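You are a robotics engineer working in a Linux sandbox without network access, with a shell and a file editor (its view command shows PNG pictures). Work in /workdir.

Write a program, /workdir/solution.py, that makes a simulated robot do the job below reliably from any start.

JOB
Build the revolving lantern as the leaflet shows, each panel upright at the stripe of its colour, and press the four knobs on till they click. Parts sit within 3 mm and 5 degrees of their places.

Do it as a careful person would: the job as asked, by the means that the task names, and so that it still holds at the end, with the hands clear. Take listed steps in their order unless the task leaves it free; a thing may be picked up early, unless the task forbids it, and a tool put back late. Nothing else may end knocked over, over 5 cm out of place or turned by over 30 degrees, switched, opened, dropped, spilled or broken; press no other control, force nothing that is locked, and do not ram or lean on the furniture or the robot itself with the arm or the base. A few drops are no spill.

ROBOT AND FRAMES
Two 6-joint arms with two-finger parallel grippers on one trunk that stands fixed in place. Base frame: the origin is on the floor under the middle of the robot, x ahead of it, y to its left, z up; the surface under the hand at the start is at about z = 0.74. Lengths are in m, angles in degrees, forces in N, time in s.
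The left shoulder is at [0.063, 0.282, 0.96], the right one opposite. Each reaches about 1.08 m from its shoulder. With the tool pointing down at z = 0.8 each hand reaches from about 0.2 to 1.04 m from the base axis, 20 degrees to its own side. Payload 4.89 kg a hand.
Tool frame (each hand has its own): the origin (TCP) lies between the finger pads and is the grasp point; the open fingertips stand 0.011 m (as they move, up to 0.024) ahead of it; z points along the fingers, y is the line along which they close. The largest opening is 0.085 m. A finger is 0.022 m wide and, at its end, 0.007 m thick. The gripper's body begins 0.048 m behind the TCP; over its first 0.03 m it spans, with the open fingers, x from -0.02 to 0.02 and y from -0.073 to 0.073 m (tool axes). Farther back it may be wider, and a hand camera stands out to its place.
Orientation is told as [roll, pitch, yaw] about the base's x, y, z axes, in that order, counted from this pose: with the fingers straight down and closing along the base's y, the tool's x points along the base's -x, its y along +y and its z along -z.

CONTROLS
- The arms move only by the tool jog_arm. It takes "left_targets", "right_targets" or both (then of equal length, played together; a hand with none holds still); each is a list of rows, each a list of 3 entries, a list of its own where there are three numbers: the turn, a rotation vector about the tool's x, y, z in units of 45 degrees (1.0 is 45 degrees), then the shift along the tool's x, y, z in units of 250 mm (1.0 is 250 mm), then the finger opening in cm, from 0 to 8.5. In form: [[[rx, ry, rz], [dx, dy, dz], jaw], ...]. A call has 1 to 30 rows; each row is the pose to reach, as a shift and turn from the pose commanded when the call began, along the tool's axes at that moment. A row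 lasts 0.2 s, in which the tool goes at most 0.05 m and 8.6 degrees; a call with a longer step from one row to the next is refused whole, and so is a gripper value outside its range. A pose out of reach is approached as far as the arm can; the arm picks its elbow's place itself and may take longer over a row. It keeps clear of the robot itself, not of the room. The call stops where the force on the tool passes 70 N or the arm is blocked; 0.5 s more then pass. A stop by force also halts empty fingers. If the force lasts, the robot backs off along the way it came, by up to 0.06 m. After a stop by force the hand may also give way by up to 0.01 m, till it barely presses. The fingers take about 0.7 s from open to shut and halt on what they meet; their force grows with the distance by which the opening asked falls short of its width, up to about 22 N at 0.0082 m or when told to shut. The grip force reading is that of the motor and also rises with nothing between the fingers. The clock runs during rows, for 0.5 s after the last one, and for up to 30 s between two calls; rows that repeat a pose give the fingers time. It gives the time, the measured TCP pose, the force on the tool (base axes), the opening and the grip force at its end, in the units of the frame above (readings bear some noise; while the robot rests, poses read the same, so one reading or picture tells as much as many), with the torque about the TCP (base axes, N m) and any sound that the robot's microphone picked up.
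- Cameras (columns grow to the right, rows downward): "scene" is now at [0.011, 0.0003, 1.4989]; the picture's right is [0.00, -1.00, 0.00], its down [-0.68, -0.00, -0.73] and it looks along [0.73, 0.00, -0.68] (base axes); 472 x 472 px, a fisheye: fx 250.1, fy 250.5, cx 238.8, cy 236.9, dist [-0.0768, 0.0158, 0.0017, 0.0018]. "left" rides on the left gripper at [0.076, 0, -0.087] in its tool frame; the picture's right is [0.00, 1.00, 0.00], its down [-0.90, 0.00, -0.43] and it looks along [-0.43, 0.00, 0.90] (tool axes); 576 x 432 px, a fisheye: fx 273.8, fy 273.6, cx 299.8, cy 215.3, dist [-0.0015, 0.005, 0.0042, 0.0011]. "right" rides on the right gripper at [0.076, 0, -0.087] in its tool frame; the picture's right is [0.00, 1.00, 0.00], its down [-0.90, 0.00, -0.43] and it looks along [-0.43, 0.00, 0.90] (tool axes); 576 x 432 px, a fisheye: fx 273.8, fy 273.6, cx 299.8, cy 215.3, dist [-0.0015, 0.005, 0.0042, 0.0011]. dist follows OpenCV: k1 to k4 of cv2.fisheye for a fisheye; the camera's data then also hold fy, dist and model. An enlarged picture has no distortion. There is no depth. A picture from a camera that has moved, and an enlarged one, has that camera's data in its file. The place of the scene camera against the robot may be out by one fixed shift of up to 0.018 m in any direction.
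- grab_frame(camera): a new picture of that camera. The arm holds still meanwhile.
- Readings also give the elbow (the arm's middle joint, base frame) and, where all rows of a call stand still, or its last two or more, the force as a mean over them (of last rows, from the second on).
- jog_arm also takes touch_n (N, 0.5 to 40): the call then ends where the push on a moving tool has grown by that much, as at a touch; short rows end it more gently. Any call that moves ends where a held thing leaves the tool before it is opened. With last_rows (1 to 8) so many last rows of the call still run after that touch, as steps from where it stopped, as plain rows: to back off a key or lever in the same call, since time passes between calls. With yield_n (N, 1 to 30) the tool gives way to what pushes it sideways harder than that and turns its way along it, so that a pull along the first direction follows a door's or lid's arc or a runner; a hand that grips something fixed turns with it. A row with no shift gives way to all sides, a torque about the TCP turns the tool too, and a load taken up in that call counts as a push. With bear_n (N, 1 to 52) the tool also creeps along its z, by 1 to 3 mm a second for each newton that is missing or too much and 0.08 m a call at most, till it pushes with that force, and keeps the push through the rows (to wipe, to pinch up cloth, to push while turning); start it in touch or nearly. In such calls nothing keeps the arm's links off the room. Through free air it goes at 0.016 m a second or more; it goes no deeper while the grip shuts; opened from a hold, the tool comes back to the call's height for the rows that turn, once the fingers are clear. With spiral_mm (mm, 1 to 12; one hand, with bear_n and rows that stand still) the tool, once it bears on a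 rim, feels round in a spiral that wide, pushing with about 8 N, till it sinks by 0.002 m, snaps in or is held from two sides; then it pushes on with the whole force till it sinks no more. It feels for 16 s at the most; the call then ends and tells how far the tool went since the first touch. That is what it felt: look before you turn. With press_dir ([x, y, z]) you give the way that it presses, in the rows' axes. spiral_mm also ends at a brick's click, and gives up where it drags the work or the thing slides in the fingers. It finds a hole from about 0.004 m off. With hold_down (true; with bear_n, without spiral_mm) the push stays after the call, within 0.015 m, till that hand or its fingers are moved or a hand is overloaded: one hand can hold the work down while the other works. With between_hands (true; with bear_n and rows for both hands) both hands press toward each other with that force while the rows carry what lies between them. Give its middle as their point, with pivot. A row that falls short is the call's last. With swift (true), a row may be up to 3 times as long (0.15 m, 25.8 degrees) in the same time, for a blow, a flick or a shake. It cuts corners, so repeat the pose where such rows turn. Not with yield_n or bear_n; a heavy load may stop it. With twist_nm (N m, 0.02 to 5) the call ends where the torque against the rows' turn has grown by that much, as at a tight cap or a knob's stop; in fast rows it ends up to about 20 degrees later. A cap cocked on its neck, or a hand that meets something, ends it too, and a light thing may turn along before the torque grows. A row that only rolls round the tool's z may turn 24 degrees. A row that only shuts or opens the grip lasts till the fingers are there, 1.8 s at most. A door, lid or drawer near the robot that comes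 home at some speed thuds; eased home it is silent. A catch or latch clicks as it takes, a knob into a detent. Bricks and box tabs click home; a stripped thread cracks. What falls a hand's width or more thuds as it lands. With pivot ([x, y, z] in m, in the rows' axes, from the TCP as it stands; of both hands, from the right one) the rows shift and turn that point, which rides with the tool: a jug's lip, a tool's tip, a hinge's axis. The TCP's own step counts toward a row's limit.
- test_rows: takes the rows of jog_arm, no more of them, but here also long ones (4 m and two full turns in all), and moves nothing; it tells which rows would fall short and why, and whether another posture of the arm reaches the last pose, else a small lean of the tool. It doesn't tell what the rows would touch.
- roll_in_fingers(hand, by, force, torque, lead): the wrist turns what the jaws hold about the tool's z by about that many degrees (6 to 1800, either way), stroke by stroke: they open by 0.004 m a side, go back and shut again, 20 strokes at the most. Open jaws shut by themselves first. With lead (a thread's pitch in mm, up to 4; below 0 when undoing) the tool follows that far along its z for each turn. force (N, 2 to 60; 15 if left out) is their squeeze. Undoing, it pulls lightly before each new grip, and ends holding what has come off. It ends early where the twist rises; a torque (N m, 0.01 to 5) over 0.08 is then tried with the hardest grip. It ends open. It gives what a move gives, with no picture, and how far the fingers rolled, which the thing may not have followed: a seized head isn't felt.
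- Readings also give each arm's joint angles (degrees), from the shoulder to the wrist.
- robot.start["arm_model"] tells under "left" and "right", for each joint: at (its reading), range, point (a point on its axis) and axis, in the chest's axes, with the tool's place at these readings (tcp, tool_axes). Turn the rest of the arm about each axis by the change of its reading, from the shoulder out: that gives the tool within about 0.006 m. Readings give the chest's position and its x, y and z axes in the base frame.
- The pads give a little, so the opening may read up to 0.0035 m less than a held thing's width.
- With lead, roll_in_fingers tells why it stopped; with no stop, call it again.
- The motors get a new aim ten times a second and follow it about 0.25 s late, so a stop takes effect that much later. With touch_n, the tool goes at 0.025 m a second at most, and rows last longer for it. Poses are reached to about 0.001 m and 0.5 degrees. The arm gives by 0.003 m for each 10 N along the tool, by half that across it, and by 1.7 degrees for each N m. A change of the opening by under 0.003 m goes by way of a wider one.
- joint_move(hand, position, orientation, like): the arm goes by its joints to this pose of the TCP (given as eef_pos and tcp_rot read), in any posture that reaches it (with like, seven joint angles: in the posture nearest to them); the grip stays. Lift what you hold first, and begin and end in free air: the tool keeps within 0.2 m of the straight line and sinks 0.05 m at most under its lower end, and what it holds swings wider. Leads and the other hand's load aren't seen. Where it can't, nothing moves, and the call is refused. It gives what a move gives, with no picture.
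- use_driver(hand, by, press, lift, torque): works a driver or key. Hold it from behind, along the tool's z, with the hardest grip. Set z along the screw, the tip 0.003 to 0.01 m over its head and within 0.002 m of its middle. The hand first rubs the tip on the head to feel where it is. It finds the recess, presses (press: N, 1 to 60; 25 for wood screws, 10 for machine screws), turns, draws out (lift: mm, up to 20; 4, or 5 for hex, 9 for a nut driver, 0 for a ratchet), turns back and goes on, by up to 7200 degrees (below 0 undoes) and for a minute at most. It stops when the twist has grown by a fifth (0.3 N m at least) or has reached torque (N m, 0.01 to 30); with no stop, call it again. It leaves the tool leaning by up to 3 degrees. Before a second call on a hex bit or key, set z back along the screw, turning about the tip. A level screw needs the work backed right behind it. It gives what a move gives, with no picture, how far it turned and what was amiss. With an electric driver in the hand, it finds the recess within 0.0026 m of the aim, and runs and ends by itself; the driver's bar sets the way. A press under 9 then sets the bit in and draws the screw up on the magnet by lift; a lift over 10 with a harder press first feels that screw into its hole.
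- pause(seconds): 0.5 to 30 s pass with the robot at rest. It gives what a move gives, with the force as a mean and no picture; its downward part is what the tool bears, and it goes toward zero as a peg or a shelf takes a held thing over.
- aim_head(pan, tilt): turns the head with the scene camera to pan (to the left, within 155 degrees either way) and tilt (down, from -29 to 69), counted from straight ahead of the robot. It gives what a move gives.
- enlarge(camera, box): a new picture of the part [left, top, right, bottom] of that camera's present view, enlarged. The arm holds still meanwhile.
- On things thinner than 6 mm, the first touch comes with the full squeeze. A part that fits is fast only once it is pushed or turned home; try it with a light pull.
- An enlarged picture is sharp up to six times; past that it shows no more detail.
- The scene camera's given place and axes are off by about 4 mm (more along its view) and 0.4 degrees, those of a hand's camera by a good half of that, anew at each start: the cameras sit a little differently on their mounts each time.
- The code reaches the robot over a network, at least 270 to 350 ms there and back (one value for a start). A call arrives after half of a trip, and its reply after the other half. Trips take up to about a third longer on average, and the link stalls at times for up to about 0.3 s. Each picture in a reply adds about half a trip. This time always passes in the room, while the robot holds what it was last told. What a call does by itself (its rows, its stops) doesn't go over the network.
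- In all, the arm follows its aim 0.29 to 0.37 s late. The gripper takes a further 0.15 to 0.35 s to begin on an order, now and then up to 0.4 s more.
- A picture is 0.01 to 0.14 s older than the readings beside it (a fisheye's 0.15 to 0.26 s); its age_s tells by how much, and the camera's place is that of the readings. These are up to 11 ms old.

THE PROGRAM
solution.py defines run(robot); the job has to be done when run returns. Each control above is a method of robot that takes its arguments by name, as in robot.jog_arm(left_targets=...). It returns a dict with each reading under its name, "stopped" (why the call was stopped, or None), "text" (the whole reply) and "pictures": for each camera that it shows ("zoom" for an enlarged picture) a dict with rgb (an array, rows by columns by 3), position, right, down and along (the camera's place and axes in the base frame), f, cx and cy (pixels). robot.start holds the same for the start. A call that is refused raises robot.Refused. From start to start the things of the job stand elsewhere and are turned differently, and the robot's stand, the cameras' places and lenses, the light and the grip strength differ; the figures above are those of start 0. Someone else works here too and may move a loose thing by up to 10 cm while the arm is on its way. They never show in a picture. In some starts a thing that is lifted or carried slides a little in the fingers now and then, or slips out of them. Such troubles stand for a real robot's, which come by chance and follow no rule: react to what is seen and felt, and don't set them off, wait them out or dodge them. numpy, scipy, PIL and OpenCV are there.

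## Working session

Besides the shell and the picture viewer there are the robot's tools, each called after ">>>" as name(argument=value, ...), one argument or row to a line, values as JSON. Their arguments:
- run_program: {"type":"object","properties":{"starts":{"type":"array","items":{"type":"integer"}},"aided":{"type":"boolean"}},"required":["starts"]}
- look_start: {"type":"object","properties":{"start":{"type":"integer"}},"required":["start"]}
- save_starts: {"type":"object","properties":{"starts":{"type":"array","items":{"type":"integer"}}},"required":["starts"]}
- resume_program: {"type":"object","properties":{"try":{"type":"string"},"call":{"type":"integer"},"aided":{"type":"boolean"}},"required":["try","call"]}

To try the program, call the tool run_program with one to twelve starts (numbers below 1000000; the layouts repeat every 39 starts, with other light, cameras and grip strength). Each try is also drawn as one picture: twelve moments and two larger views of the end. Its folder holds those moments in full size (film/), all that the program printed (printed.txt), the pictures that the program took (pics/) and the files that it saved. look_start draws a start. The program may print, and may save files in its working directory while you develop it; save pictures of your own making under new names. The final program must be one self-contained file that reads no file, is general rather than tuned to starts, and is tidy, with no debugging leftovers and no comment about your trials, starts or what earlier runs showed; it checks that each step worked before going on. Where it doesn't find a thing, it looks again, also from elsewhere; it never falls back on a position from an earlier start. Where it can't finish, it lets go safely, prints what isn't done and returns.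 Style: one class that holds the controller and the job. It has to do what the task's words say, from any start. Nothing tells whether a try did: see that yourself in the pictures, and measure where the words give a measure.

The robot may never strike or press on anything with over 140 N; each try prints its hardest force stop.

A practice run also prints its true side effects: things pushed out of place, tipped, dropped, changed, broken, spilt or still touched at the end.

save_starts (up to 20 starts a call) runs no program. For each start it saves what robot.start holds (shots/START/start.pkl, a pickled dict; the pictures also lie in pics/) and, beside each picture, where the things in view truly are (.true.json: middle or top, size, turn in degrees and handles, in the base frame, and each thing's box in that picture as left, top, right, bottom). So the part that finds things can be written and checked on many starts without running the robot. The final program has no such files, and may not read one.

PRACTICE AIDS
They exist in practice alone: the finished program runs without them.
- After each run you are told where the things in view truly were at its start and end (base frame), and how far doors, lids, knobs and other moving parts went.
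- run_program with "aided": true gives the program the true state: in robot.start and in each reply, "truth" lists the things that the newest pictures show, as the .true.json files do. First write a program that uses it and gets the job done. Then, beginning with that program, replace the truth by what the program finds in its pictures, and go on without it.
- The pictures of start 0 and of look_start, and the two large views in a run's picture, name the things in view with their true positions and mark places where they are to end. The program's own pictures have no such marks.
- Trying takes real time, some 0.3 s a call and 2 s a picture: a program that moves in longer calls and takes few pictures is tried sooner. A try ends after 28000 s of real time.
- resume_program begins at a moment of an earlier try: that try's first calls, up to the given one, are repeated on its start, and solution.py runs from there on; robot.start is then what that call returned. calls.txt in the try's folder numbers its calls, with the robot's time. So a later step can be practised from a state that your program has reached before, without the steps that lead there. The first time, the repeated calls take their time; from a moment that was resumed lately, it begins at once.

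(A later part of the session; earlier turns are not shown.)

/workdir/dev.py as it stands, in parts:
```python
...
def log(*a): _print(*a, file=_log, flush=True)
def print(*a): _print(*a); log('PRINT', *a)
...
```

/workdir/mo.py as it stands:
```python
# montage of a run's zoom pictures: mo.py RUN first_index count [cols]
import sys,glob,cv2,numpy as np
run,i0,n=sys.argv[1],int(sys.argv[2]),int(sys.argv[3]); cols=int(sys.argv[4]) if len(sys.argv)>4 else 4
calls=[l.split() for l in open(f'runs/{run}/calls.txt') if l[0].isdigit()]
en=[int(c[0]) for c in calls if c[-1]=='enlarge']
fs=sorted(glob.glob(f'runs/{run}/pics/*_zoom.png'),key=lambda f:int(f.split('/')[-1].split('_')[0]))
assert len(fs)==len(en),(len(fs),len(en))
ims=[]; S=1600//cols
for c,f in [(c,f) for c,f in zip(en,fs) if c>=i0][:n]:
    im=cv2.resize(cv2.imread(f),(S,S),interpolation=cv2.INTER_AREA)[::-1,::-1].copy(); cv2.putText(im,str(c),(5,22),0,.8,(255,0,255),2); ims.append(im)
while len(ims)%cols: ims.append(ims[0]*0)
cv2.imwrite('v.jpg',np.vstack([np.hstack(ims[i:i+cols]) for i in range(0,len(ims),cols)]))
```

View /workdir/v27.jpg

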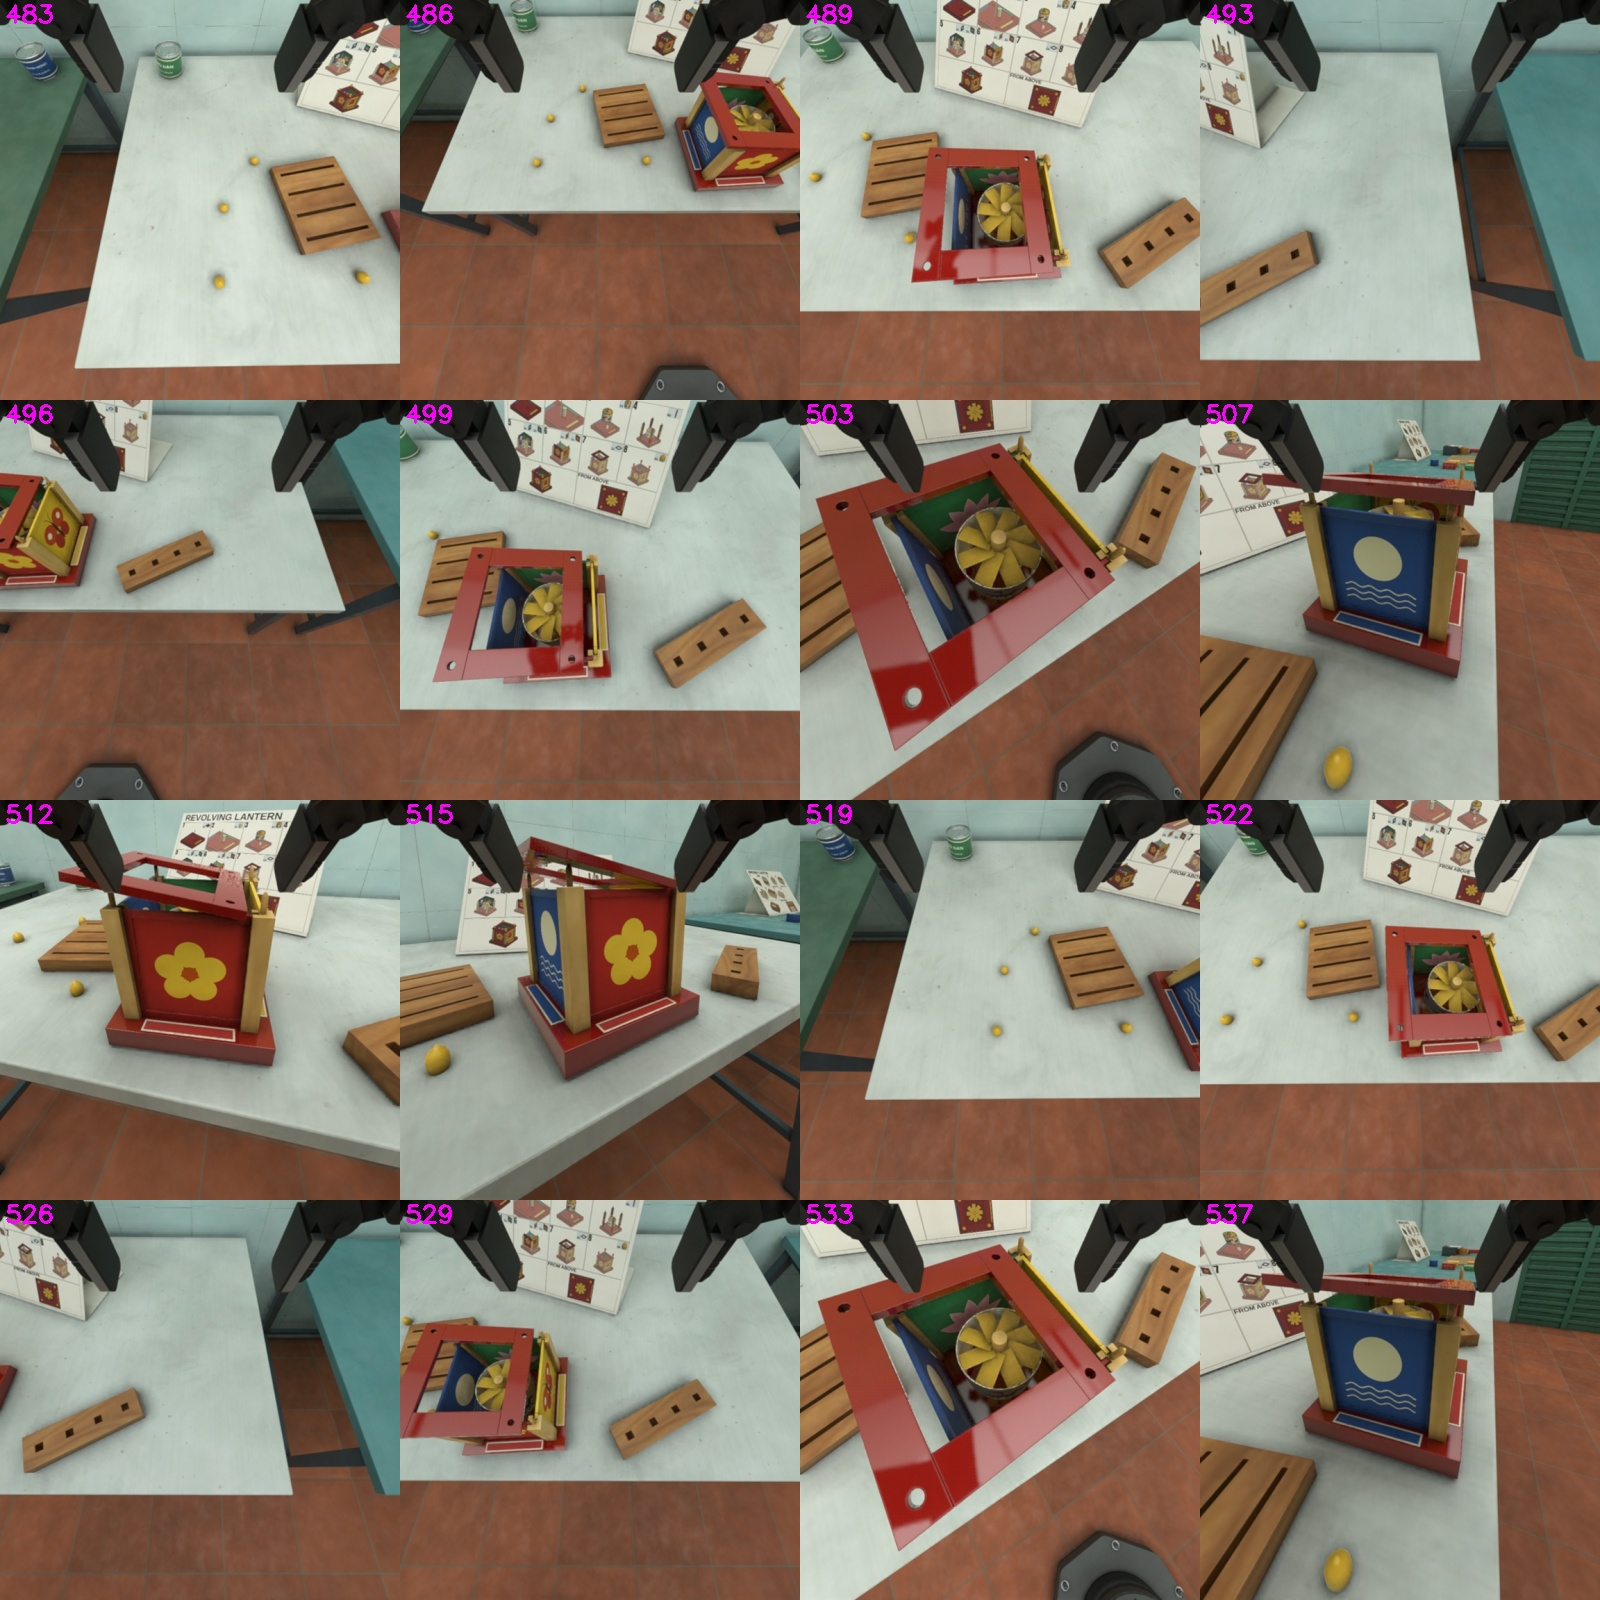

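View /workdir/v21.jpg

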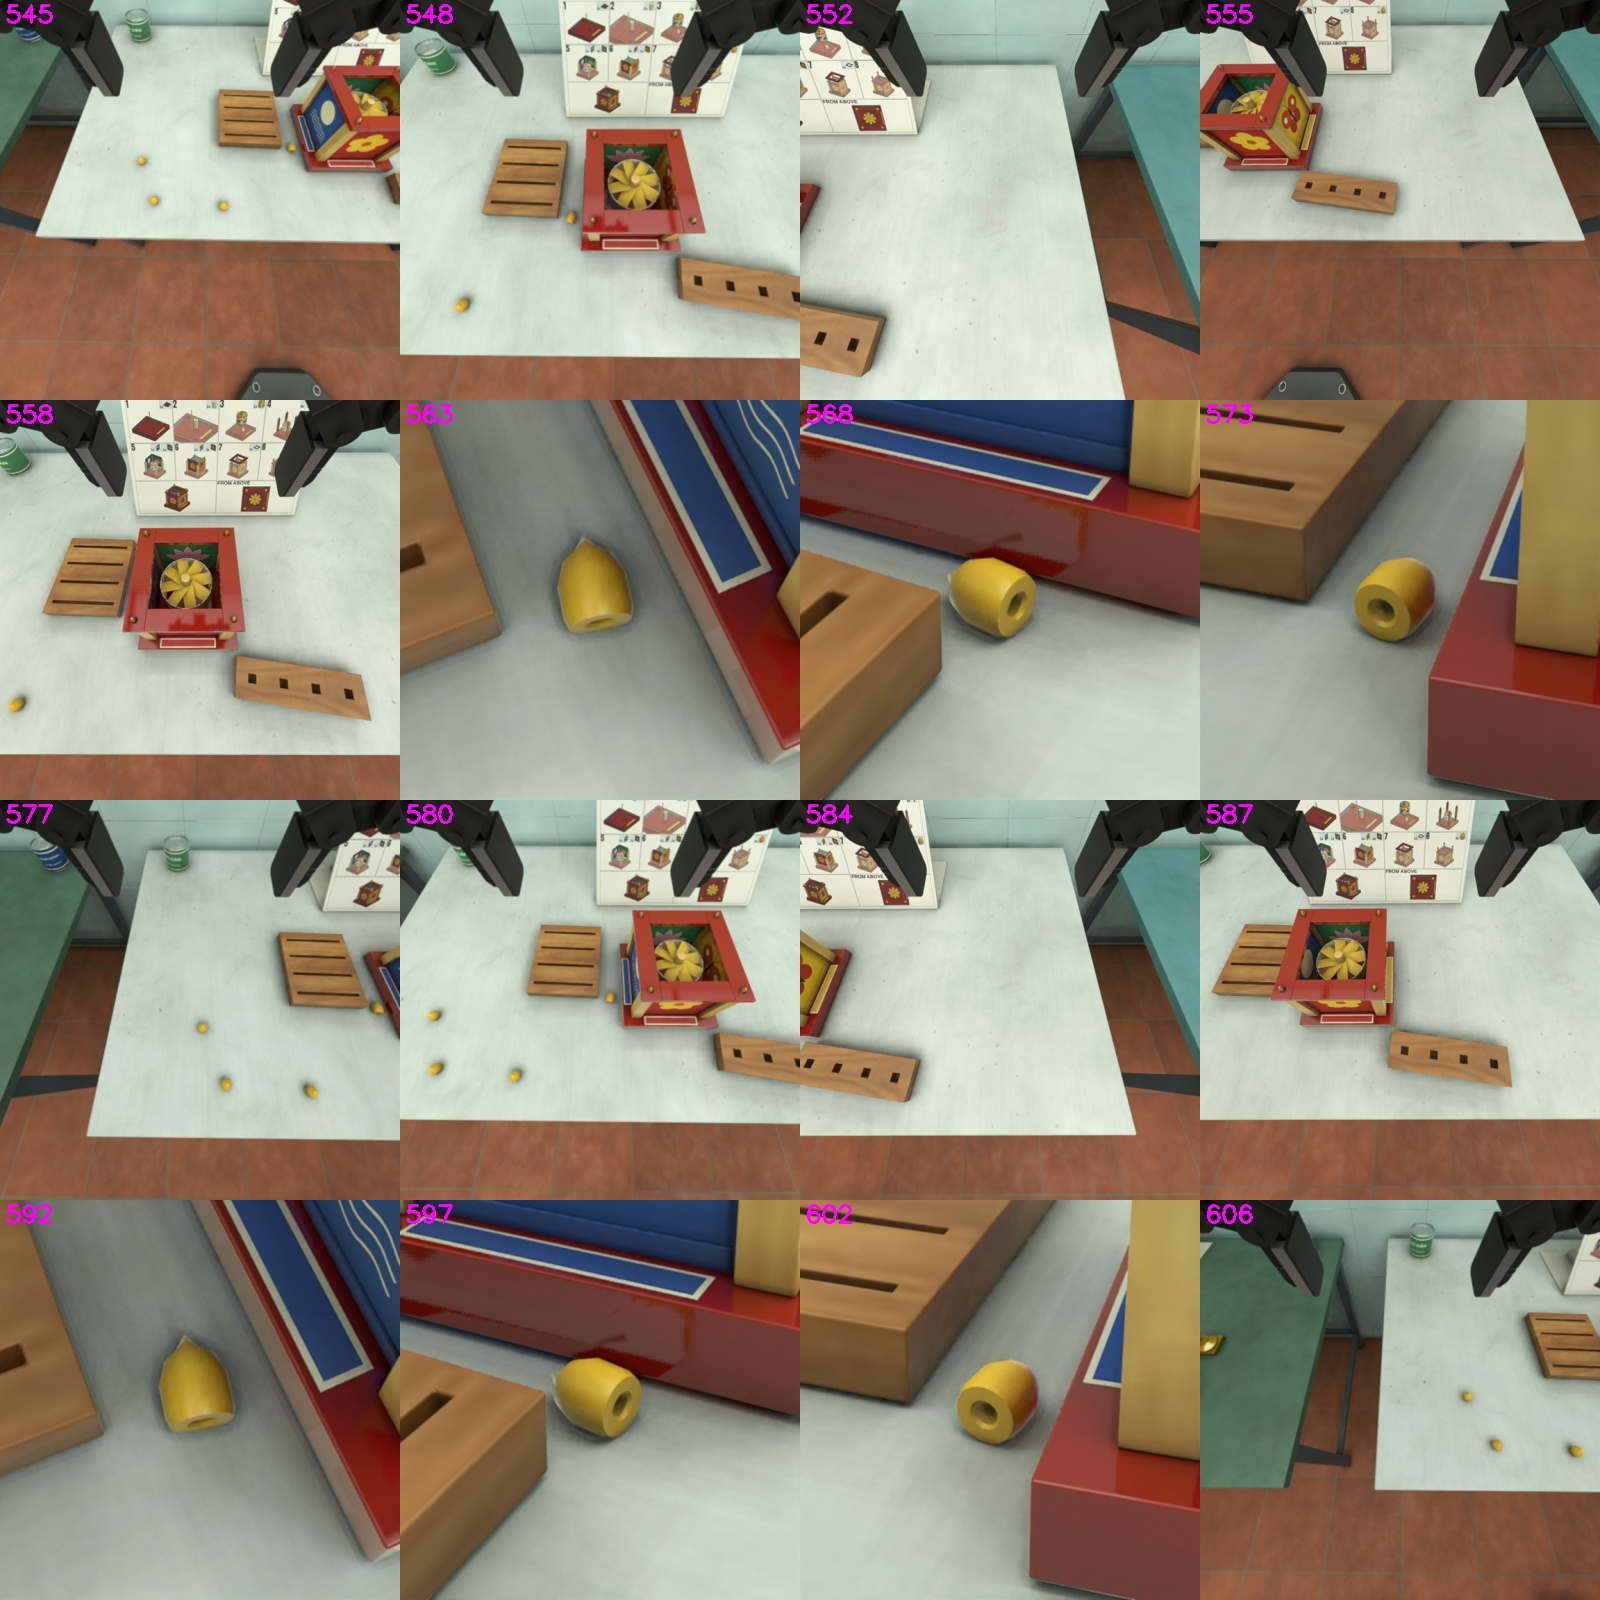

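```bash
cd /workdir; python sm.py 037_start20 | cut -c1-300; grep -n "knob" runs/037_start27/log.txt | head -40 | cut -c1-150; cat off.py; python mo.py 037_start27 50 16
```

```text
#### 037_start20
 SV[]
rack@68:
floor@68: l-30 c0.0
candle@85: l10 c0.0 T3 V(0.4,0.0,0.2)
drum@114: l-18 c0.0 [drum m0.90 -3,1,4,0,0,-0] T3 V(-0.1,0.7,0.0)
green-blue p@147: r-25 c0.0 T2.5 T3 V(-0.8,0.2,0.2)
yellow-green@179: r-10 c0.0 T2.5 T3 V(0.1,0.3,0.2)
blue-red pos@210: r0 c0.0 T3 V(-0.3,0.2,0.2)
red-yellow p@240: r0 c0.0 T3 V(-0.4,-0.4,0.2)
blue panel@270: l0 c0.0 [panel 1 m0.59 2,0,1,-0,-0,-0] T3 V(-0.3,-0.7,0.0)
green panel@304: l-18 c0.0 T3 V(-0.2,0.1,0.0)
yellow panel@337: l-10 c0.0 T3 V(0.3,-0.6,0.0)
red panel@371: l10 c0.0 T3 V(-0.8,0.9,0.0)
frame@404: r0 c0.0 T15 !!frame slipped out of the fingers. SV[]
frame@440: r0 c0.0 [floor m0.00 0,0,0,0,0,0] [floor m0.00 -0,-0,0,0,0,-0] T3 V(-0.2,-0.2,0.2)
yellow-green@472: l-18 c0.0 [floor m0.00 -0,-0,0,0,0,-0] [floor m0.00 0,-0,0,0,0,-0] T3 <snap> [floor m0.00 0,0,0,0,0,0] V(-0.7,-0.7,0.5)
green-blue k@503: l-10 c0.0 T3 <snap> V(0.4,0.4,0.3)
red-yellow k@533: l0 c0.0 T3 <snap> V(-0.3,-0.1,1.0)
blue-red kno@563: l0 c0.0 [knob 2 m0.93 -1,1,1,-0,4,0] T3 <snap> V(0.0,0.3,0.7)
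floor@593: l-18 c0.0 !!The lantern is built.
64:  fit knob 0 @60 m0.00 d[0.0, 0.0, 0.0, 0.0, 0.0, 0.0] at[0. 0. 0.] 0.1s
65:  fit knob 1 @60 m0.00 d[0.0, 0.0, 0.0, 0.0, 0.0, 0.0] at[0. 0. 0.] 0.0s
66:  fit knob 2 @60 m0.00 d[0.0, 0.0, 0.0, 0.0, 0.0, 0.0] at[0. 0. 0.] 0.1s
67:  fit knob 3 @60 m0.00 d[0.0, 0.0, 0.0, 0.0, 0.0, 0.0] at[0. 0. 0.] 0.1s
113:  fit knob 0 @60 m1.00 d[0.18, 0.17, 0.0, 0.0, 0.0, 0.0] at[0.7442 0.2092 0.7403] 0.6s
114:  fit knob 0 @60 m1.00 d[0.82, -0.95, 0.0, 0.0, 0.0, 0.0] at[0.8648 0.4451 0.7403] 0.7s
115:  fit knob 0 @60 m1.00 d[1.86, 0.79, 0.0, 0.0, 0.0, 0.0] at[0.7399 0.4618 0.7403] 0.6s
116:  fit knob 0 @60 m0.00 d[0.49, -6.1, 0.0, 0.0, 0.0, 0.0] at[1.1585 0.3949 0.7403] 0.3s
117:  fit knob 0 @60 m0.44 d[-3.4, -6.0, 0.0, 0.0, 0.0, 0.0] at[1.1276 0.449  0.7403] 0.7s
118:  fit knob 0 @60 m0.46 d[0.86, 8.37, 0.0, 0.0, 0.0, 0.0] at[1.1229 0.4484 0.7403] 0.7s
119:  fit knob 0 @60 m0.41 d[2.75, -0.1, 0.0, 0.0, 0.0, 0.0] at[0.8487 0.3469 0.7403] 0.6s
120:  fit knob 0 @60 m0.18 d[0.4, 1.24, 0.0, 0.0, 0.0, 0.0] at[1.1854 0.4322 0.7403] 0.7s
121:  fit knob 1 @60 m1.00 d[0.82, -0.95, 0.0, 0.0, 0.0, 0.0] at[0.8648 0.4451 0.7403] 0.6s
122:  fit knob 1 @60 m1.00 d[1.86, 0.79, 0.0, 0.0, 0.0, 0.0] at[0.7399 0.4618 0.7403] 0.6s
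123:  fit knob 1 @60 m0.00 d[0.49, -6.1, 0.0, 0.0, 0.0, 0.0] at[1.1585 0.3949 0.7403] 0.3s
124:  fit knob 1 @60 m0.44 d[-3.4, -6.0, 0.0, 0.0, 0.0, 0.0] at[1.1276 0.449  0.7403] 0.6s
125:  fit knob 1 @60 m0.46 d[0.86, 8.37, 0.0, 0.0, 0.0, 0.0] at[1.1229 0.4484 0.7403] 0.6s
126:  fit knob 1 @60 m0.41 d[2.75, -0.1, 0.0, 0.0, 0.0, 0.0] at[0.8487 0.3469 0.7403] 0.6s
127:  fit knob 1 @60 m0.18 d[0.4, 1.24, 0.0, 0.0, 0.0, 0.0] at[1.1854 0.4322 0.7403] 0.7s
128:  fit knob 2 @60 m1.00 d[1.86, 0.79, 0.0, 0.0, 0.0, 0.0] at[0.7399 0.4618 0.7403] 0.6s
129:  fit knob 2 @60 m0.00 d[0.49, -6.1, 0.0, 0.0, 0.0, 0.0] at[1.1585 0.3949 0.7403] 0.3s
130:  fit knob 2 @60 m0.44 d[-3.4, -6.0, 0.0, 0.0, 0.0, 0.0] at[1.1276 0.449  0.7403] 0.7s
131:  fit knob 2 @60 m0.46 d[0.86, 8.37, 0.0, 0.0, 0.0, 0.0] at[1.1229 0.4484 0.7403] 0.6s
132:  fit knob 2 @60 m0.41 d[2.75, -0.1, 0.0, 0.0, 0.0, 0.0] at[0.8487 0.3469 0.7403] 0.7s
133:  fit knob 2 @60 m0.18 d[0.4, 1.24, 0.0, 0.0, 0.0, 0.0] at[1.1854 0.4322 0.7403] 0.6s
134:  fit knob 3 @60 m0.00 d[0.49, -6.1, 0.0, 0.0, 0.0, 0.0] at[1.1585 0.3949 0.7403] 0.3s
135:  fit knob 3 @60 m0.44 d[-3.4, -6.0, 0.0, 0.0, 0.0, 0.0] at[1.1276 0.449  0.7403] 0.6s
136:  fit knob 3 @60 m0.46 d[0.86, 8.37, 0.0, 0.0, 0.0, 0.0] at[1.1229 0.4484 0.7403] 0.6s
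137:  fit knob 3 @60 m0.41 d[2.75, -0.1, 0.0, 0.0, 0.0, 0.0] at[0.8487 0.3469 0.7403] 0.6s
138:  fit knob 3 @60 m0.18 d[0.4, 1.24, 0.0, 0.0, 0.0, 0.0] at[1.1854 0.4322 0.7403] 0.8s
149: SURVEY missing ['knob 3']
150:PRINT Setback: not in sight: knob 3.
173:  fit knob 0 @74 m0.99 d[0.29, -0.22, 0.0, 0.0, 0.0, 0.0] at[0.7445 0.2089 0.7403] 1.3s
174:  fit knob 1 @74 m0.99 d[0.08, 0.13, 0.0, 0.0, 0.0, 0.0] at[0.8649 0.4452 0.7403] 1.3s
175:  fit knob 2 @74 m1.00 d[0.19, 0.21, 0.0, 0.0, 0.0, 0.0] at[0.74   0.462  0.7403] 1.3s
176:  fit knob 3 @74 m0.00 d[0.0, 0.0, 0.0, 0.0, 0.0, 0.0] at[0. 0. 0.] 0.1s
177:  fit knob 3 @74 m0.00 d[0.0, 0.0, 0.0, 0.0, 0.0, 0.0] at[1.134  0.35   0.7403] 0.1s
178:  fit knob 3 @74 m0.00 d[0.0, 0.0, 0.0, 0.0, 0.0, 0.0] at[1.173  0.362  0.7403] 0.1s
179:  fit knob 3 @74 m0.00 d[0.0, 0.0, 0.0, 0.0, 0.0, 0.0] at[1.152  0.347  0.7403] 0.1s
190: SURVEY missing ['knob 3']
import json,glob,time,sys,pickle,os
exec(''.join(open(f).read() for f in sorted(glob.glob('/workdir/src/*.py'))))
np.set_printoptions(precision=4,suppress=True,linewidth=170)
_d=open('/workdir/dev.py').read(); exec(_d[_d.index('def overlay'):_d.index('class Dev')])
def pic(f):
    d=json.load(open(f.replace('.png','.json'))); d['rgb']=cv2.imread(f)[:,:,::-1].copy(); return d
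def builder(f):
    b=LanternBuilder.__new__(LanternBuilder); b.__dict__.update(pickle.load(open(f,'rb'))); return b
def looks(run): return sorted(glob.glob(f'runs/{run}/look_*.pkl'))
def load(run,n):
    """builder and shots of the look that contains call n"""
    f=[f for f in looks(run) if int(f[-8:-4])>=n][0]; b=builder(f); last=int(f[-8:-4])
    calls=[l.split() for l in open(f'runs/{run}/calls.txt')]; en=[int(c[0]) for c in calls if c[-1]=='enlarge']
    zs=sorted(glob.glob(f'runs/{run}/pics/*_zoom.json'),key=lambda z:int(os.path.basename(z).split('_')[0])); en=en[len(en)-len(zs):]
    shots=[]
    for k in ([last-1,last] if last-1 in en else [last]):
        p=pic(zs[en.index(k)].replace('.json','.png'))
        h=min(HANDS,key=lambda h:np.linalg.norm(b.tool(h)[:3,3]-p['position']))
        sol=placed(b.tool(h),gripper_solids(b.gap(h))[:-3])+placed(b.tool(OTHER[h]),gripper_solids(b.gap(OTHER[h])))
        s=make_shot(p,b.tool(h),b.mount_error[h],sol); s.hand=h; s.n=k; s.picture=p; shots.append(s)
    return b,shots
def tile(ims,cols):
    ims=ims+[ims[0]*0]*(-len(ims)%cols); return np.vstack([np.hstack(ims[i:i+cols]) for i in range(0,len(ims),cols)])
```

View /workdir/v.jpg

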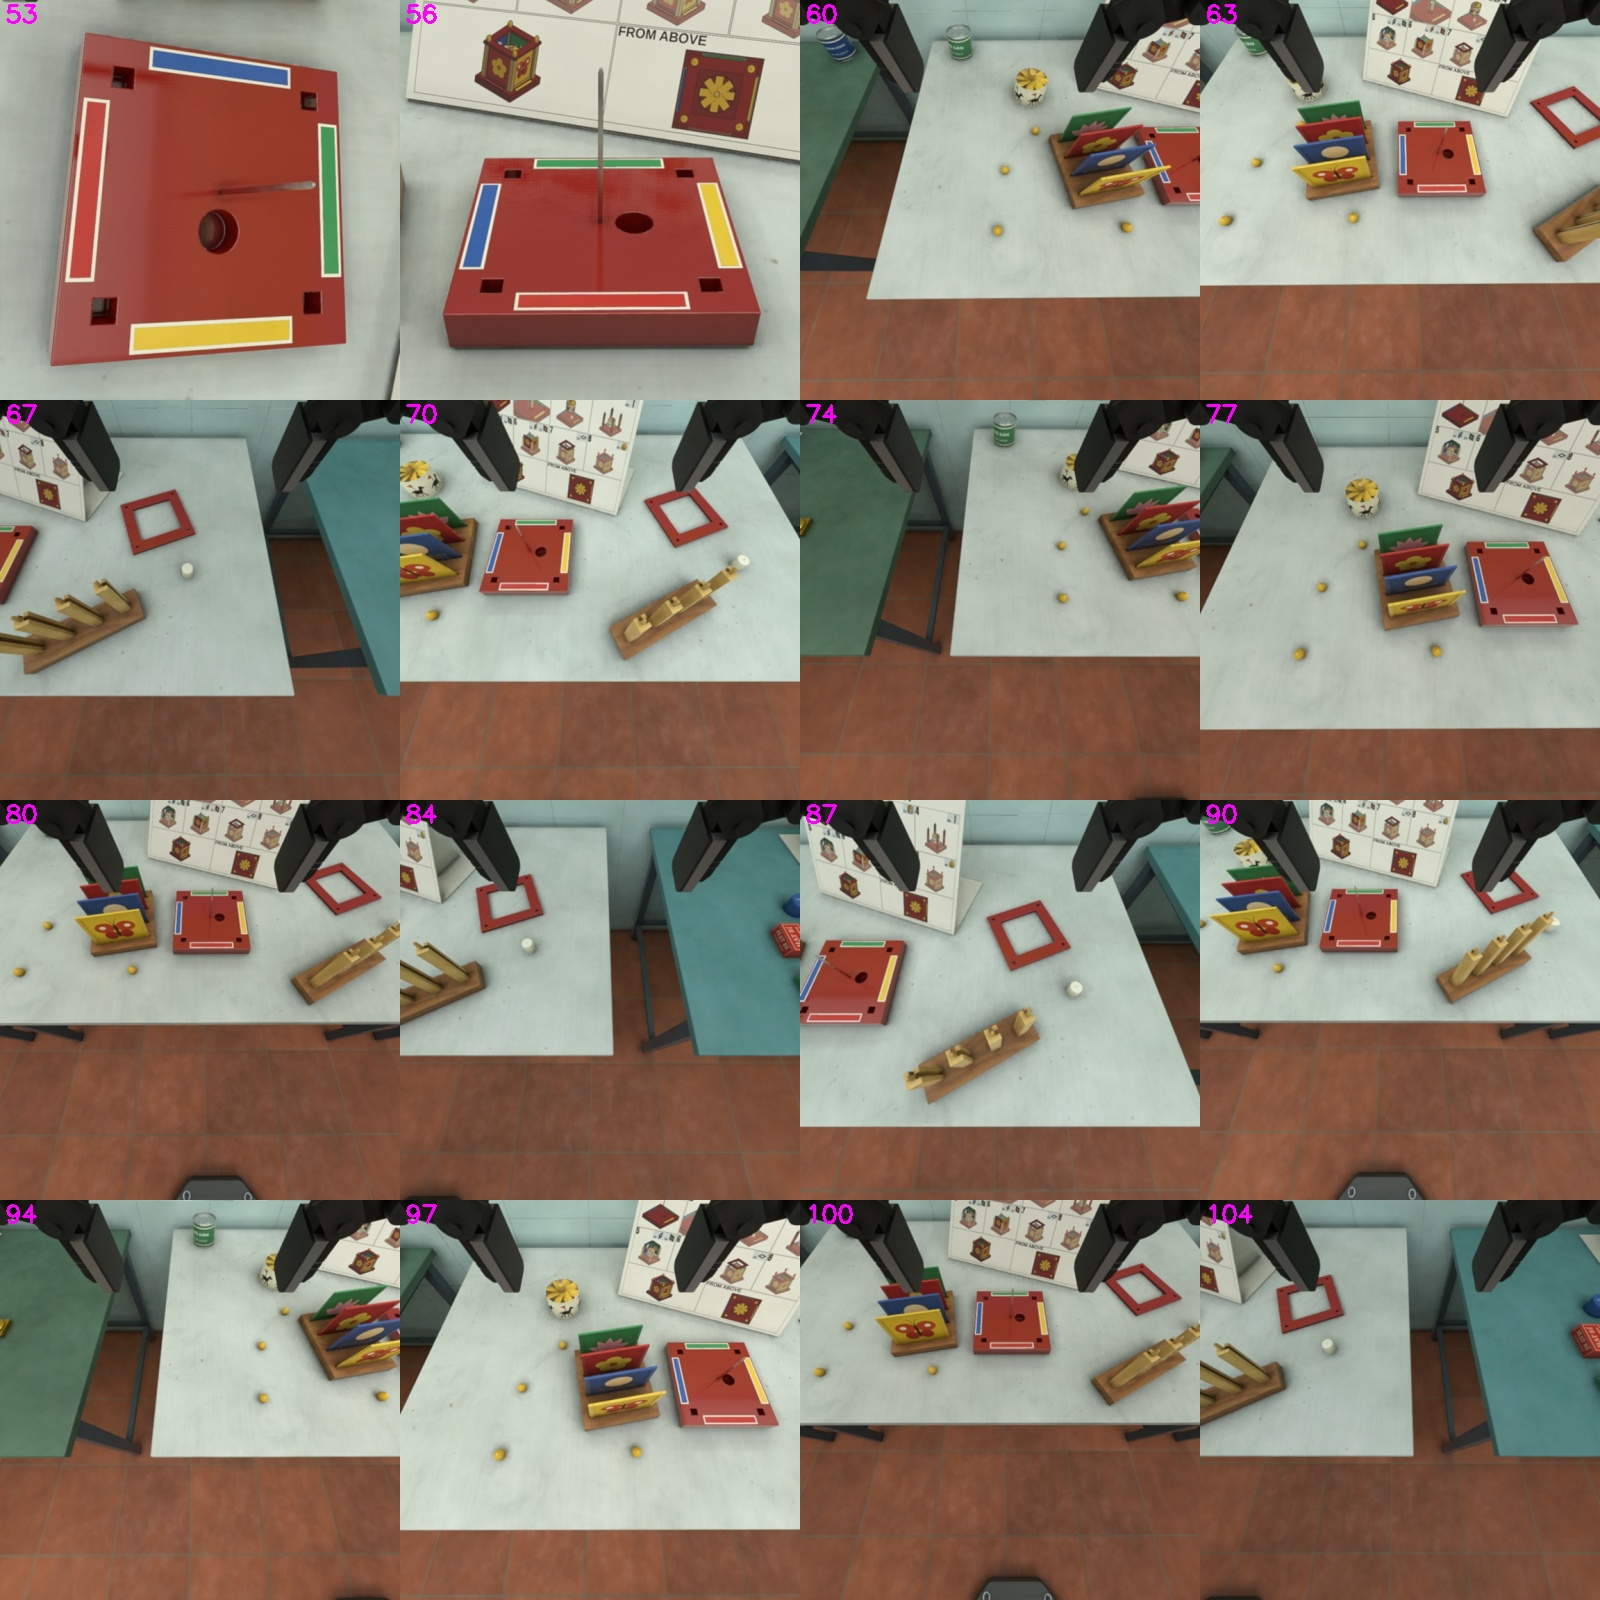

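```bash
cd /workdir; sed -n '518,545p' runs/036_start21/calls.txt | tr '\n' ';'; echo; sed -n '455,483p' runs/036_start27/calls.txt | tr '\n' ';'; echo; for f in runs/0{19,20,21,22,23,34,37}_start*/log.txt; do grep -q "DROPPING" $f && continue; grep -n "slipped out\|left the\|leaves the" $f | head -3 | while IFS=: read n rest; do echo "## $f $rest" | cut -c1-120; head -$n $f | grep "^   j" | grep -B3 "STOP" | tail -9 | grep -B3 "STOP" | tail -4| cut -c1-330; done; done 2>/dev/null | head -80
```

```text
518 1320.3 s jog_arm;519 1321.7 s pause;520 1322.0 s enlarge;521 1322.7 s enlarge;522 1341.9 s jog_arm;523 1346.1 s jog_arm;524 1348.7 s jog_arm;525 1350.1 s pause;526 1350.5 s enlarge;527 1352.9 s jog_arm;528 1354.4 s jog_arm;529 1358.4 s jog_arm;530 1360.1 s jog_arm;531 1361.7 s jog_arm;532 1366.4 s jog_arm;533 1369.0 s jog_arm;534 1371.7 s jog_arm;535 1373.2 s jog_arm;536 1376.0 s jog_arm;537 1377.7 s jog_arm;538 1379.8 s jog_arm;539 1386.5 s jog_arm;540 1390.9 s jog_arm;541 1392.3 s pause;542 1392.7 s enlarge;543 1397.0 s jog_arm;544 1398.4 s pause;545 1398.8 s enlarge;
455 1255.3 s jog_arm;456 1258.2 s jog_arm;457 1260.1 s jog_arm;458 1262.2 s jog_arm;459 1263.7 s pause;460 1264.0 s enlarge;461 1264.8 s enlarge;462 1271.9 s jog_arm;463 1278.8 s jog_arm;464 1281.5 s jog_arm;465 1282.8 s pause;466 1283.3 s enlarge;467 1285.8 s jog_arm;468 1287.4 s jog_arm;469 1291.6 s jog_arm;470 1293.5 s jog_arm;471 1295.5 s jog_arm;472 1300.4 s jog_arm;473 1303.5 s jog_arm;474 1308.2 s jog_arm;475 1309.9 s jog_arm;476 1311.7 s jog_arm;477 1314.7 s jog_arm;478 1316.6 s jog_arm;479 1318.5 s jog_arm;480 1324.5 s jog_arm;481 1329.5 s jog_arm;482 1330.9 s pause;483 1331.3 s enlarge;
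## runs/022_start13/log.txt    j365 t877.6 l n10  p[0.7048, 0.2559, 1.0571] r[3.7, -9.8, -77.2] F[0.5, 0.3, -0.1] T[-0.0
   j362 t870.6 l n4 {'touch_n': 3} p[0.7048, 0.2548, 0.8745] r[3.7, -9.8, -77.3] F[-0.3, -0.5, -0.2] T[0.0, 0.0, -0.01] g0.0177  
   j363 t872.4 l n1  p[0.7048, 0.2548, 0.8745] r[3.7, -9.8, -77.3] F[-0.4, 0.6, -0.2] T[-0.01, -0.01, -0.01] g0.004  
   j364 t874.9 l n8 {'touch_n': 15} p[0.7019, 0.2534, 0.9034] r[3.7, -9.8, -77.3] F[-0.2, 0.5, 0.1] T[0.01, -0.02, -0.01] g0.004  
   j365 t877.6 l n10  p[0.7048, 0.2559, 1.0571] r[3.7, -9.8, -77.2] F[0.5, 0.3, -0.1] T[-0.01, 0.03, -0.01] g0.0002  STOP stopped in row 9 (left hand): the held thing left the tool; the commanded pose is now the measured one
## runs/022_start13/log.txt PRINT Setback: panel 0 slipped out of the fingers.
   j362 t870.6 l n4 {'touch_n': 3} p[0.7048, 0.2548, 0.8745] r[3.7, -9.8, -77.3] F[-0.3, -0.5, -0.2] T[0.0, 0.0, -0.01] g0.0177  
   j363 t872.4 l n1  p[0.7048, 0.2548, 0.8745] r[3.7, -9.8, -77.3] F[-0.4, 0.6, -0.2] T[-0.01, -0.01, -0.01] g0.004  
   j364 t874.9 l n8 {'touch_n': 15} p[0.7019, 0.2534, 0.9034] r[3.7, -9.8, -77.3] F[-0.2, 0.5, 0.1] T[0.01, -0.02, -0.01] g0.004  
   j365 t877.6 l n10  p[0.7048, 0.2559, 1.0571] r[3.7, -9.8, -77.2] F[0.5, 0.3, -0.1] T[-0.01, 0.03, -0.01] g0.0002  STOP stopped in row 9 (left hand): the held thing left the tool; the commanded pose is now the measured one
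## runs/022_start3/log.txt    j425 t1050.0 r n12  p[0.9344, -0.1939, 0.9349] r[0.0, -25.0, 31.1] F[1.3, 0.4, -0.1] T[0.0
   j422 t1042.7 r n3 {'touch_n': 3} p[1.0073, -0.1951, 0.7685] r[0.0, -24.8, 49.9] F[0.4, 0.7, -0.4] T[0.02, 0.01, -0.01] g0.0486  
   j423 t1045.1 r n1  p[1.0073, -0.1952, 0.7686] r[0.0, -24.9, 49.9] F[0.1, -0.1, -0.1] T[0.0, -0.1, -0.01] g0.028  
   j424 t1046.9 r n4 {'touch_n': 15} p[1.0075, -0.1954, 0.7799] r[0.1, -24.8, 49.9] F[-0.1, -0.4, -1.1] T[0.05, 0.05, 0.04] g0.028  
   j425 t1050.0 r n12  p[0.9344, -0.1939, 0.9349] r[0.0, -25.0, 31.1] F[1.3, 0.4, -0.1] T[0.05, 0.03, 0.03] g0.0001  STOP stopped in row 10 (right hand): the held thing left the tool; the commanded pose is now the measured one
## runs/022_start3/log.txt PRINT Setback: frame slipped out of the fingers.
   j422 t1042.7 r n3 {'touch_n': 3} p[1.0073, -0.1951, 0.7685] r[0.0, -24.8, 49.9] F[0.4, 0.7, -0.4] T[0.02, 0.01, -0.01] g0.0486  
   j423 t1045.1 r n1  p[1.0073, -0.1952, 0.7686] r[0.0, -24.9, 49.9] F[0.1, -0.1, -0.1] T[0.0, -0.1, -0.01] g0.028  
   j424 t1046.9 r n4 {'touch_n': 15} p[1.0075, -0.1954, 0.7799] r[0.1, -24.8, 49.9] F[-0.1, -0.4, -1.1] T[0.05, 0.05, 0.04] g0.028  
   j425 t1050.0 r n12  p[0.9344, -0.1939, 0.9349] r[0.0, -25.0, 31.1] F[1.3, 0.4, -0.1] T[0.05, 0.03, 0.03] g0.0001  STOP stopped in row 10 (right hand): the held thing left the tool; the commanded pose is now the measured one
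## runs/022_start5/log.txt PRINT Setback: panel 1 slipped out of the fingers.
   j266 t659.3 r n3  p[0.6816, -0.0842, 0.9138] r[0.1, -0.2, -0.3] F[-0.2, -0.2, -0.3] T[0.02, -0.01, 0.02] g0.0179  
   j267 t662.0 r n8 {'touch_n': 2.5} p[0.6819, -0.0847, 0.9054] r[0.1, -0.2, -0.3] F[-0.6, 0.2, -0.8] T[0.01, 0.06, 0.01] g0.0179  
   j268 t663.7 r n4 {'touch_n': 3} p[0.6819, -0.0847, 0.8945] r[0.1, -0.2, -0.3] F[0.8, 0.3, -0.4] T[0.01, -0.01, 0.01] g0.0179  
   j269 t665.9 r n9 {'touch_n': 3} p[0.6817, -0.0849, 0.8916] r[0.1, -0.2, -0.3] F[-0.3, 0.6, 0.9] T[-0.01, 0.0, 0.01] g0.0179  STOP stopped in row 7 (right hand): the force on the tool changed by as much as was asked; the commanded pose now l
## runs/022_start5/log.txt    j288 t711.2 r n15  p[0.5292, -0.2129, 1.0705] r[-0.2, -35.0, 41.9] F[0.5, 0.6, 0.5] T[0.0,
   j285 t705.8 l n3 {'touch_n': 3} p[0.7514, 0.1801, 0.8735] r[-3.1, -10.4, 79.0] F[0.1, 1.1, -0.2] T[0.0, 0.01, 0.02] g0.0183  
   j286 t707.3 l n1  p[0.7523, 0.18, 0.8737] r[-3.4, -10.4, 79.2] F[2.7, 0.4, -0.2] T[-0.02, -0.17, 0.02] g0.004  
   j287 t709.9 l n8 {'touch_n': 15} p[0.7502, 0.1806, 0.9036] r[-3.1, -10.4, 79.0] F[0.0, -0.2, 0.3] T[0.04, -0.02, -0.02] g0.0  
   j288 t711.2 r n15  p[0.5292, -0.2129, 1.0705] r[-0.2, -35.0, 41.9] F[0.5, 0.6, 0.5] T[0.0, 0.02, 0.02] g0.0855  STOP stopped in row 1 (left hand): the held thing left the tool; the commanded pose is now the measured one
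## runs/022_start5/log.txt PRINT Setback: the right arm was stopped: stopped in row 1 (left hand): the held thing left t
   j285 t705.8 l n3 {'touch_n': 3} p[0.7514, 0.1801, 0.8735] r[-3.1, -10.4, 79.0] F[0.1, 1.1, -0.2] T[0.0, 0.01, 0.02] g0.0183  
   j286 t707.3 l n1  p[0.7523, 0.18, 0.8737] r[-3.4, -10.4, 79.2] F[2.7, 0.4, -0.2] T[-0.02, -0.17, 0.02] g0.004  
   j287 t709.9 l n8 {'touch_n': 15} p[0.7502, 0.1806, 0.9036] r[-3.1, -10.4, 79.0] F[0.0, -0.2, 0.3] T[0.04, -0.02, -0.02] g0.0  
   j288 t711.2 r n15  p[0.5292, -0.2129, 1.0705] r[-0.2, -35.0, 41.9] F[0.5, 0.6, 0.5] T[0.0, 0.02, 0.02] g0.0855  STOP stopped in row 1 (left hand): the held thing left the tool; the commanded pose is now the measured one
## runs/023_start0/log.txt PRINT route panel 0 slipped out of the fingers
## runs/034_start17/log.txt PRINT Setback: panel 0 slipped out of the fingers.
   j341 t891.2 l n14 {'touch_n': 3} p[0.8302, 0.0474, 0.9434] r[-0.2, -9.7, -87.8] F[0.2, -0.5, 0.1] T[0.02, 0.01, -0.01] g0.0039  
   j342 t894.9 l n14 {'touch_n': 3} p[0.831, 0.047, 0.9028] r[-0.2, -10.1, -87.8] F[0.2, 0.5, -0.2] T[0.05, 0.03, -0.01] g0.0039  
   j343 t896.3 l n2 {'touch_n': 3} p[0.8292, 0.047, 0.8993] r[-0.2, -10.2, -87.9] F[-0.2, -0.2, -0.2] T[0.0, -0.09, -0.02] g0.0039  
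   j344 t898.4 l n8 {'touch_n': 3} p[0.8304, 0.0473, 0.8962] r[-0.2, -10.1, -87.8] F[0.0, -0.1, 0.7] T[0.01, 0.02, -0.04] g0.0039  STOP stopped in row 7 (left hand): the force on the tool changed by as much as was asked; the commanded pose now li
## runs/037_start20/log.txt    j415 t1061.5 r n19 {'touch_n': 15} p[0.9151, -0.2914, 0.8278] r[0.0, -0.1, -21.2] F[0.1, 
   j412 t1052.9 r n15 {'touch_n': 5} p[0.9138, -0.2929, 0.7693] r[0.0, -0.1, -21.2] F[-0.7, 0.8, -0.2] T[0.01, -0.01, 0.0] g0.0482  
   j413 t1054.7 r n4 {'touch_n': 3} p[0.915, -0.292, 0.7657] r[0.0, -0.1, -21.2] F[0.0, 0.1, 0.2] T[0.05, 0.01, -0.01] g0.0482  
   j414 t1057.0 r n1  p[0.9149, -0.292, 0.7659] r[0.0, -0.1, -21.2] F[0.5, -1.1, -0.8] T[0.01, -0.08, -0.03] g0.0282  
   j415 t1061.5 r n19 {'touch_n': 15} p[0.9151, -0.2914, 0.8278] r[0.0, -0.1, -21.2] F[0.1, -0.2, -0.4] T[0.04, 0.05, 0.01] g0.0  STOP stopped in row 18 (right hand): the held thing left the tool; the commanded pose is now the measured one
## runs/037_start20/log.txt PRINT Setback: frame slipped out of the fingers.
   j412 t1052.9 r n15 {'touch_n': 5} p[0.9138, -0.2929, 0.7693] r[0.0, -0.1, -21.2] F[-0.7, 0.8, -0.2] T[0.01, -0.01, 0.0] g0.0482  
   j413 t1054.7 r n4 {'touch_n': 3} p[0.915, -0.292, 0.7657] r[0.0, -0.1, -21.2] F[0.0, 0.1, 0.2] T[0.05, 0.01, -0.01] g0.0482  
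   j414 t1057.0 r n1  p[0.9149, -0.292, 0.7659] r[0.0, -0.1, -21.2] F[0.5, -1.1, -0.8] T[0.01, -0.08, -0.03] g0.0282  
   j415 t1061.5 r n19 {'touch_n': 15} p[0.9151, -0.2914, 0.8278] r[0.0, -0.1, -21.2] F[0.1, -0.2, -0.4] T[0.04, 0.05, 0.01] g0.0  STOP stopped in row 18 (right hand): the held thing left the tool; the commanded pose is now the measured one
```

```bash
cd /workdir; python - <<'E'
import glob,re,numpy as np
# in-hand changes at first measurement, natural runs
import collections
S=collections.defaultdict(list)
for f in sorted(glob.glob('runs/0*/log.txt')):
    r=f.split('/')[1]
    if int(r[:3]) not in (21,22,34,37): continue
    cur=None; k=0
    for l in open(f):
        if l.startswith('== MOUNT'): cur=l.split()[3] if len(l.split())>6 else l.split()[2]; k=0
        if l.startswith('  inhand') and cur:
            v=np.array(eval(l[9:])); k+=1
            if abs(v[:3]).max()>2.6 or abs(v[3:]).max()>2.5: print(r,cur,k,v.round(1))
E
```

```text
034_start13 drum 1 [-0.8 -0.3  3.3  0.5  0.3 -0.1]
034_start13 knob 1 [ 1.5 -0.3 -1.3  0.1 -2.5 -0. ]
034_start17 post 1 [-0.1 -0.5  3.2  0.1 -0.2 -0.1]
034_start17 panel 1 [-11.9  -0.3  -1.3  -0.1  11.9  -0. ]
034_start17 panel 2 [-2.4  0.2 -1.1  0.   7.1 -0.2]
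034_start17 knob 1 [ 0.5 -0.6 -2.   0.3 -3.1  0. ]
034_start17 knob 2 [-3.  -0.   1.9 -0.   5.7  0. ]
034_start40 drum 1 [-2.3  0.2  4.7 -0.1 -0.2 -0. ]
034_start40 knob 1 [-0.9 -0.5  2.3  0.2  2.8  0. ]
034_start42 drum 1 [-2.6  0.2  4.7 -0.1  0.9 -0. ]
034_start42 post 4 [ 2.6  0.2 -1.8 -0.1 -3.   0. ]
034_start42 knob 1 [ 2.   0.1 -2.8 -0.1 -3.1  0. ]
034_start42 knob 1 [ 1.6  0.  -1.2  0.  -3.3  0. ]
034_start42 knob 1 [ 2.   0.1 -2.9 -0.1 -2.7 -0. ]
034_start45 knob 1 [ 4.4 -0.3 -0.1  0.1 -1.6 -0. ]
034_start45 knob 1 [ 2.8 -0.   0.   0.  -3.1  0. ]
034_start47 panel 1 [ 2.7 -0.4  1.5 -0.4 -0.3 -0.1]
034_start47 knob 1 [-0.3 -0.7 -1.2  0.4 -2.9  0. ]
034_start47 knob 2 [-1.8 -0.3  0.5  0.2  3.3  0. ]
034_start49 panel 1 [-3.   0.2  0.7 -0.1  0.3 -0.2]
034_start49 knob 2 [-2.6  0.3  1.5 -0.2  4.3 -0. ]
034_start51 post 1 [ 1.3  0.2  7.8 -0.   0.1 -0. ]
034_start51 knob 1 [ 1.8 -0.1 -0.5  0.1 -3.  -0. ]
034_start54 drum 1 [-3.8  0.8  3.5 -0.4 -0.1 -0.1]
034_start54 knob 1 [-0.6  0.5  0.1 -0.3  3.2  0. ]
034_start54 knob 1 [ 2.6  0.1 -2.7 -0.1 -1.6  0. ]
034_start58 drum 1 [ 1.2  0.3  4.7 -0.2 -1.   0. ]
034_start58 knob 1 [ 2.6  0.  -2.7 -0.  -2.4  0. ]
034_start58 knob 1 [ 2.   0.  -1.   0.  -2.8  0. ]
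034_start58 knob 1 [ 2.6  0.2 -2.5 -0.1 -5.2  0. ]
037_start20 drum 1 [-3.1  0.6  4.   0.1  0.4 -0.2]
037_start20 panel 1 [ 2.4  0.3 22.3 -0.1 -0.3 -0.3]
037_start20 knob 1 [-1.5  0.2 -1.  -0.1 -2.9 -0. ]
037_start20 knob 1 [ 0.8  0.2  0.6 -0.1 -2.6  0. ]
037_start20 knob 1 [-0.6  0.5  1.2 -0.3  3.6  0. ]
037_start21 drum 1 [-4.6  0.1  2.9  0.2  0.  -0.1]
037_start21 panel 1 [-2.1  0.3  4.2 -0.1  0.8 -0.2]
037_start21 panel 1 [ 1.5 -0.7  2.8  0.1 -0.5  0. ]
037_start21 knob 1 [ 1.  -0.3 -1.7  0.1 -2.8 -0. ]
037_start21 knob 1 [ 1.   0.2 -0.5 -0.1 -3.3  0. ]
037_start21 knob 2 [-2.9  0.2  1.5 -0.1  5.6 -0. ]
```

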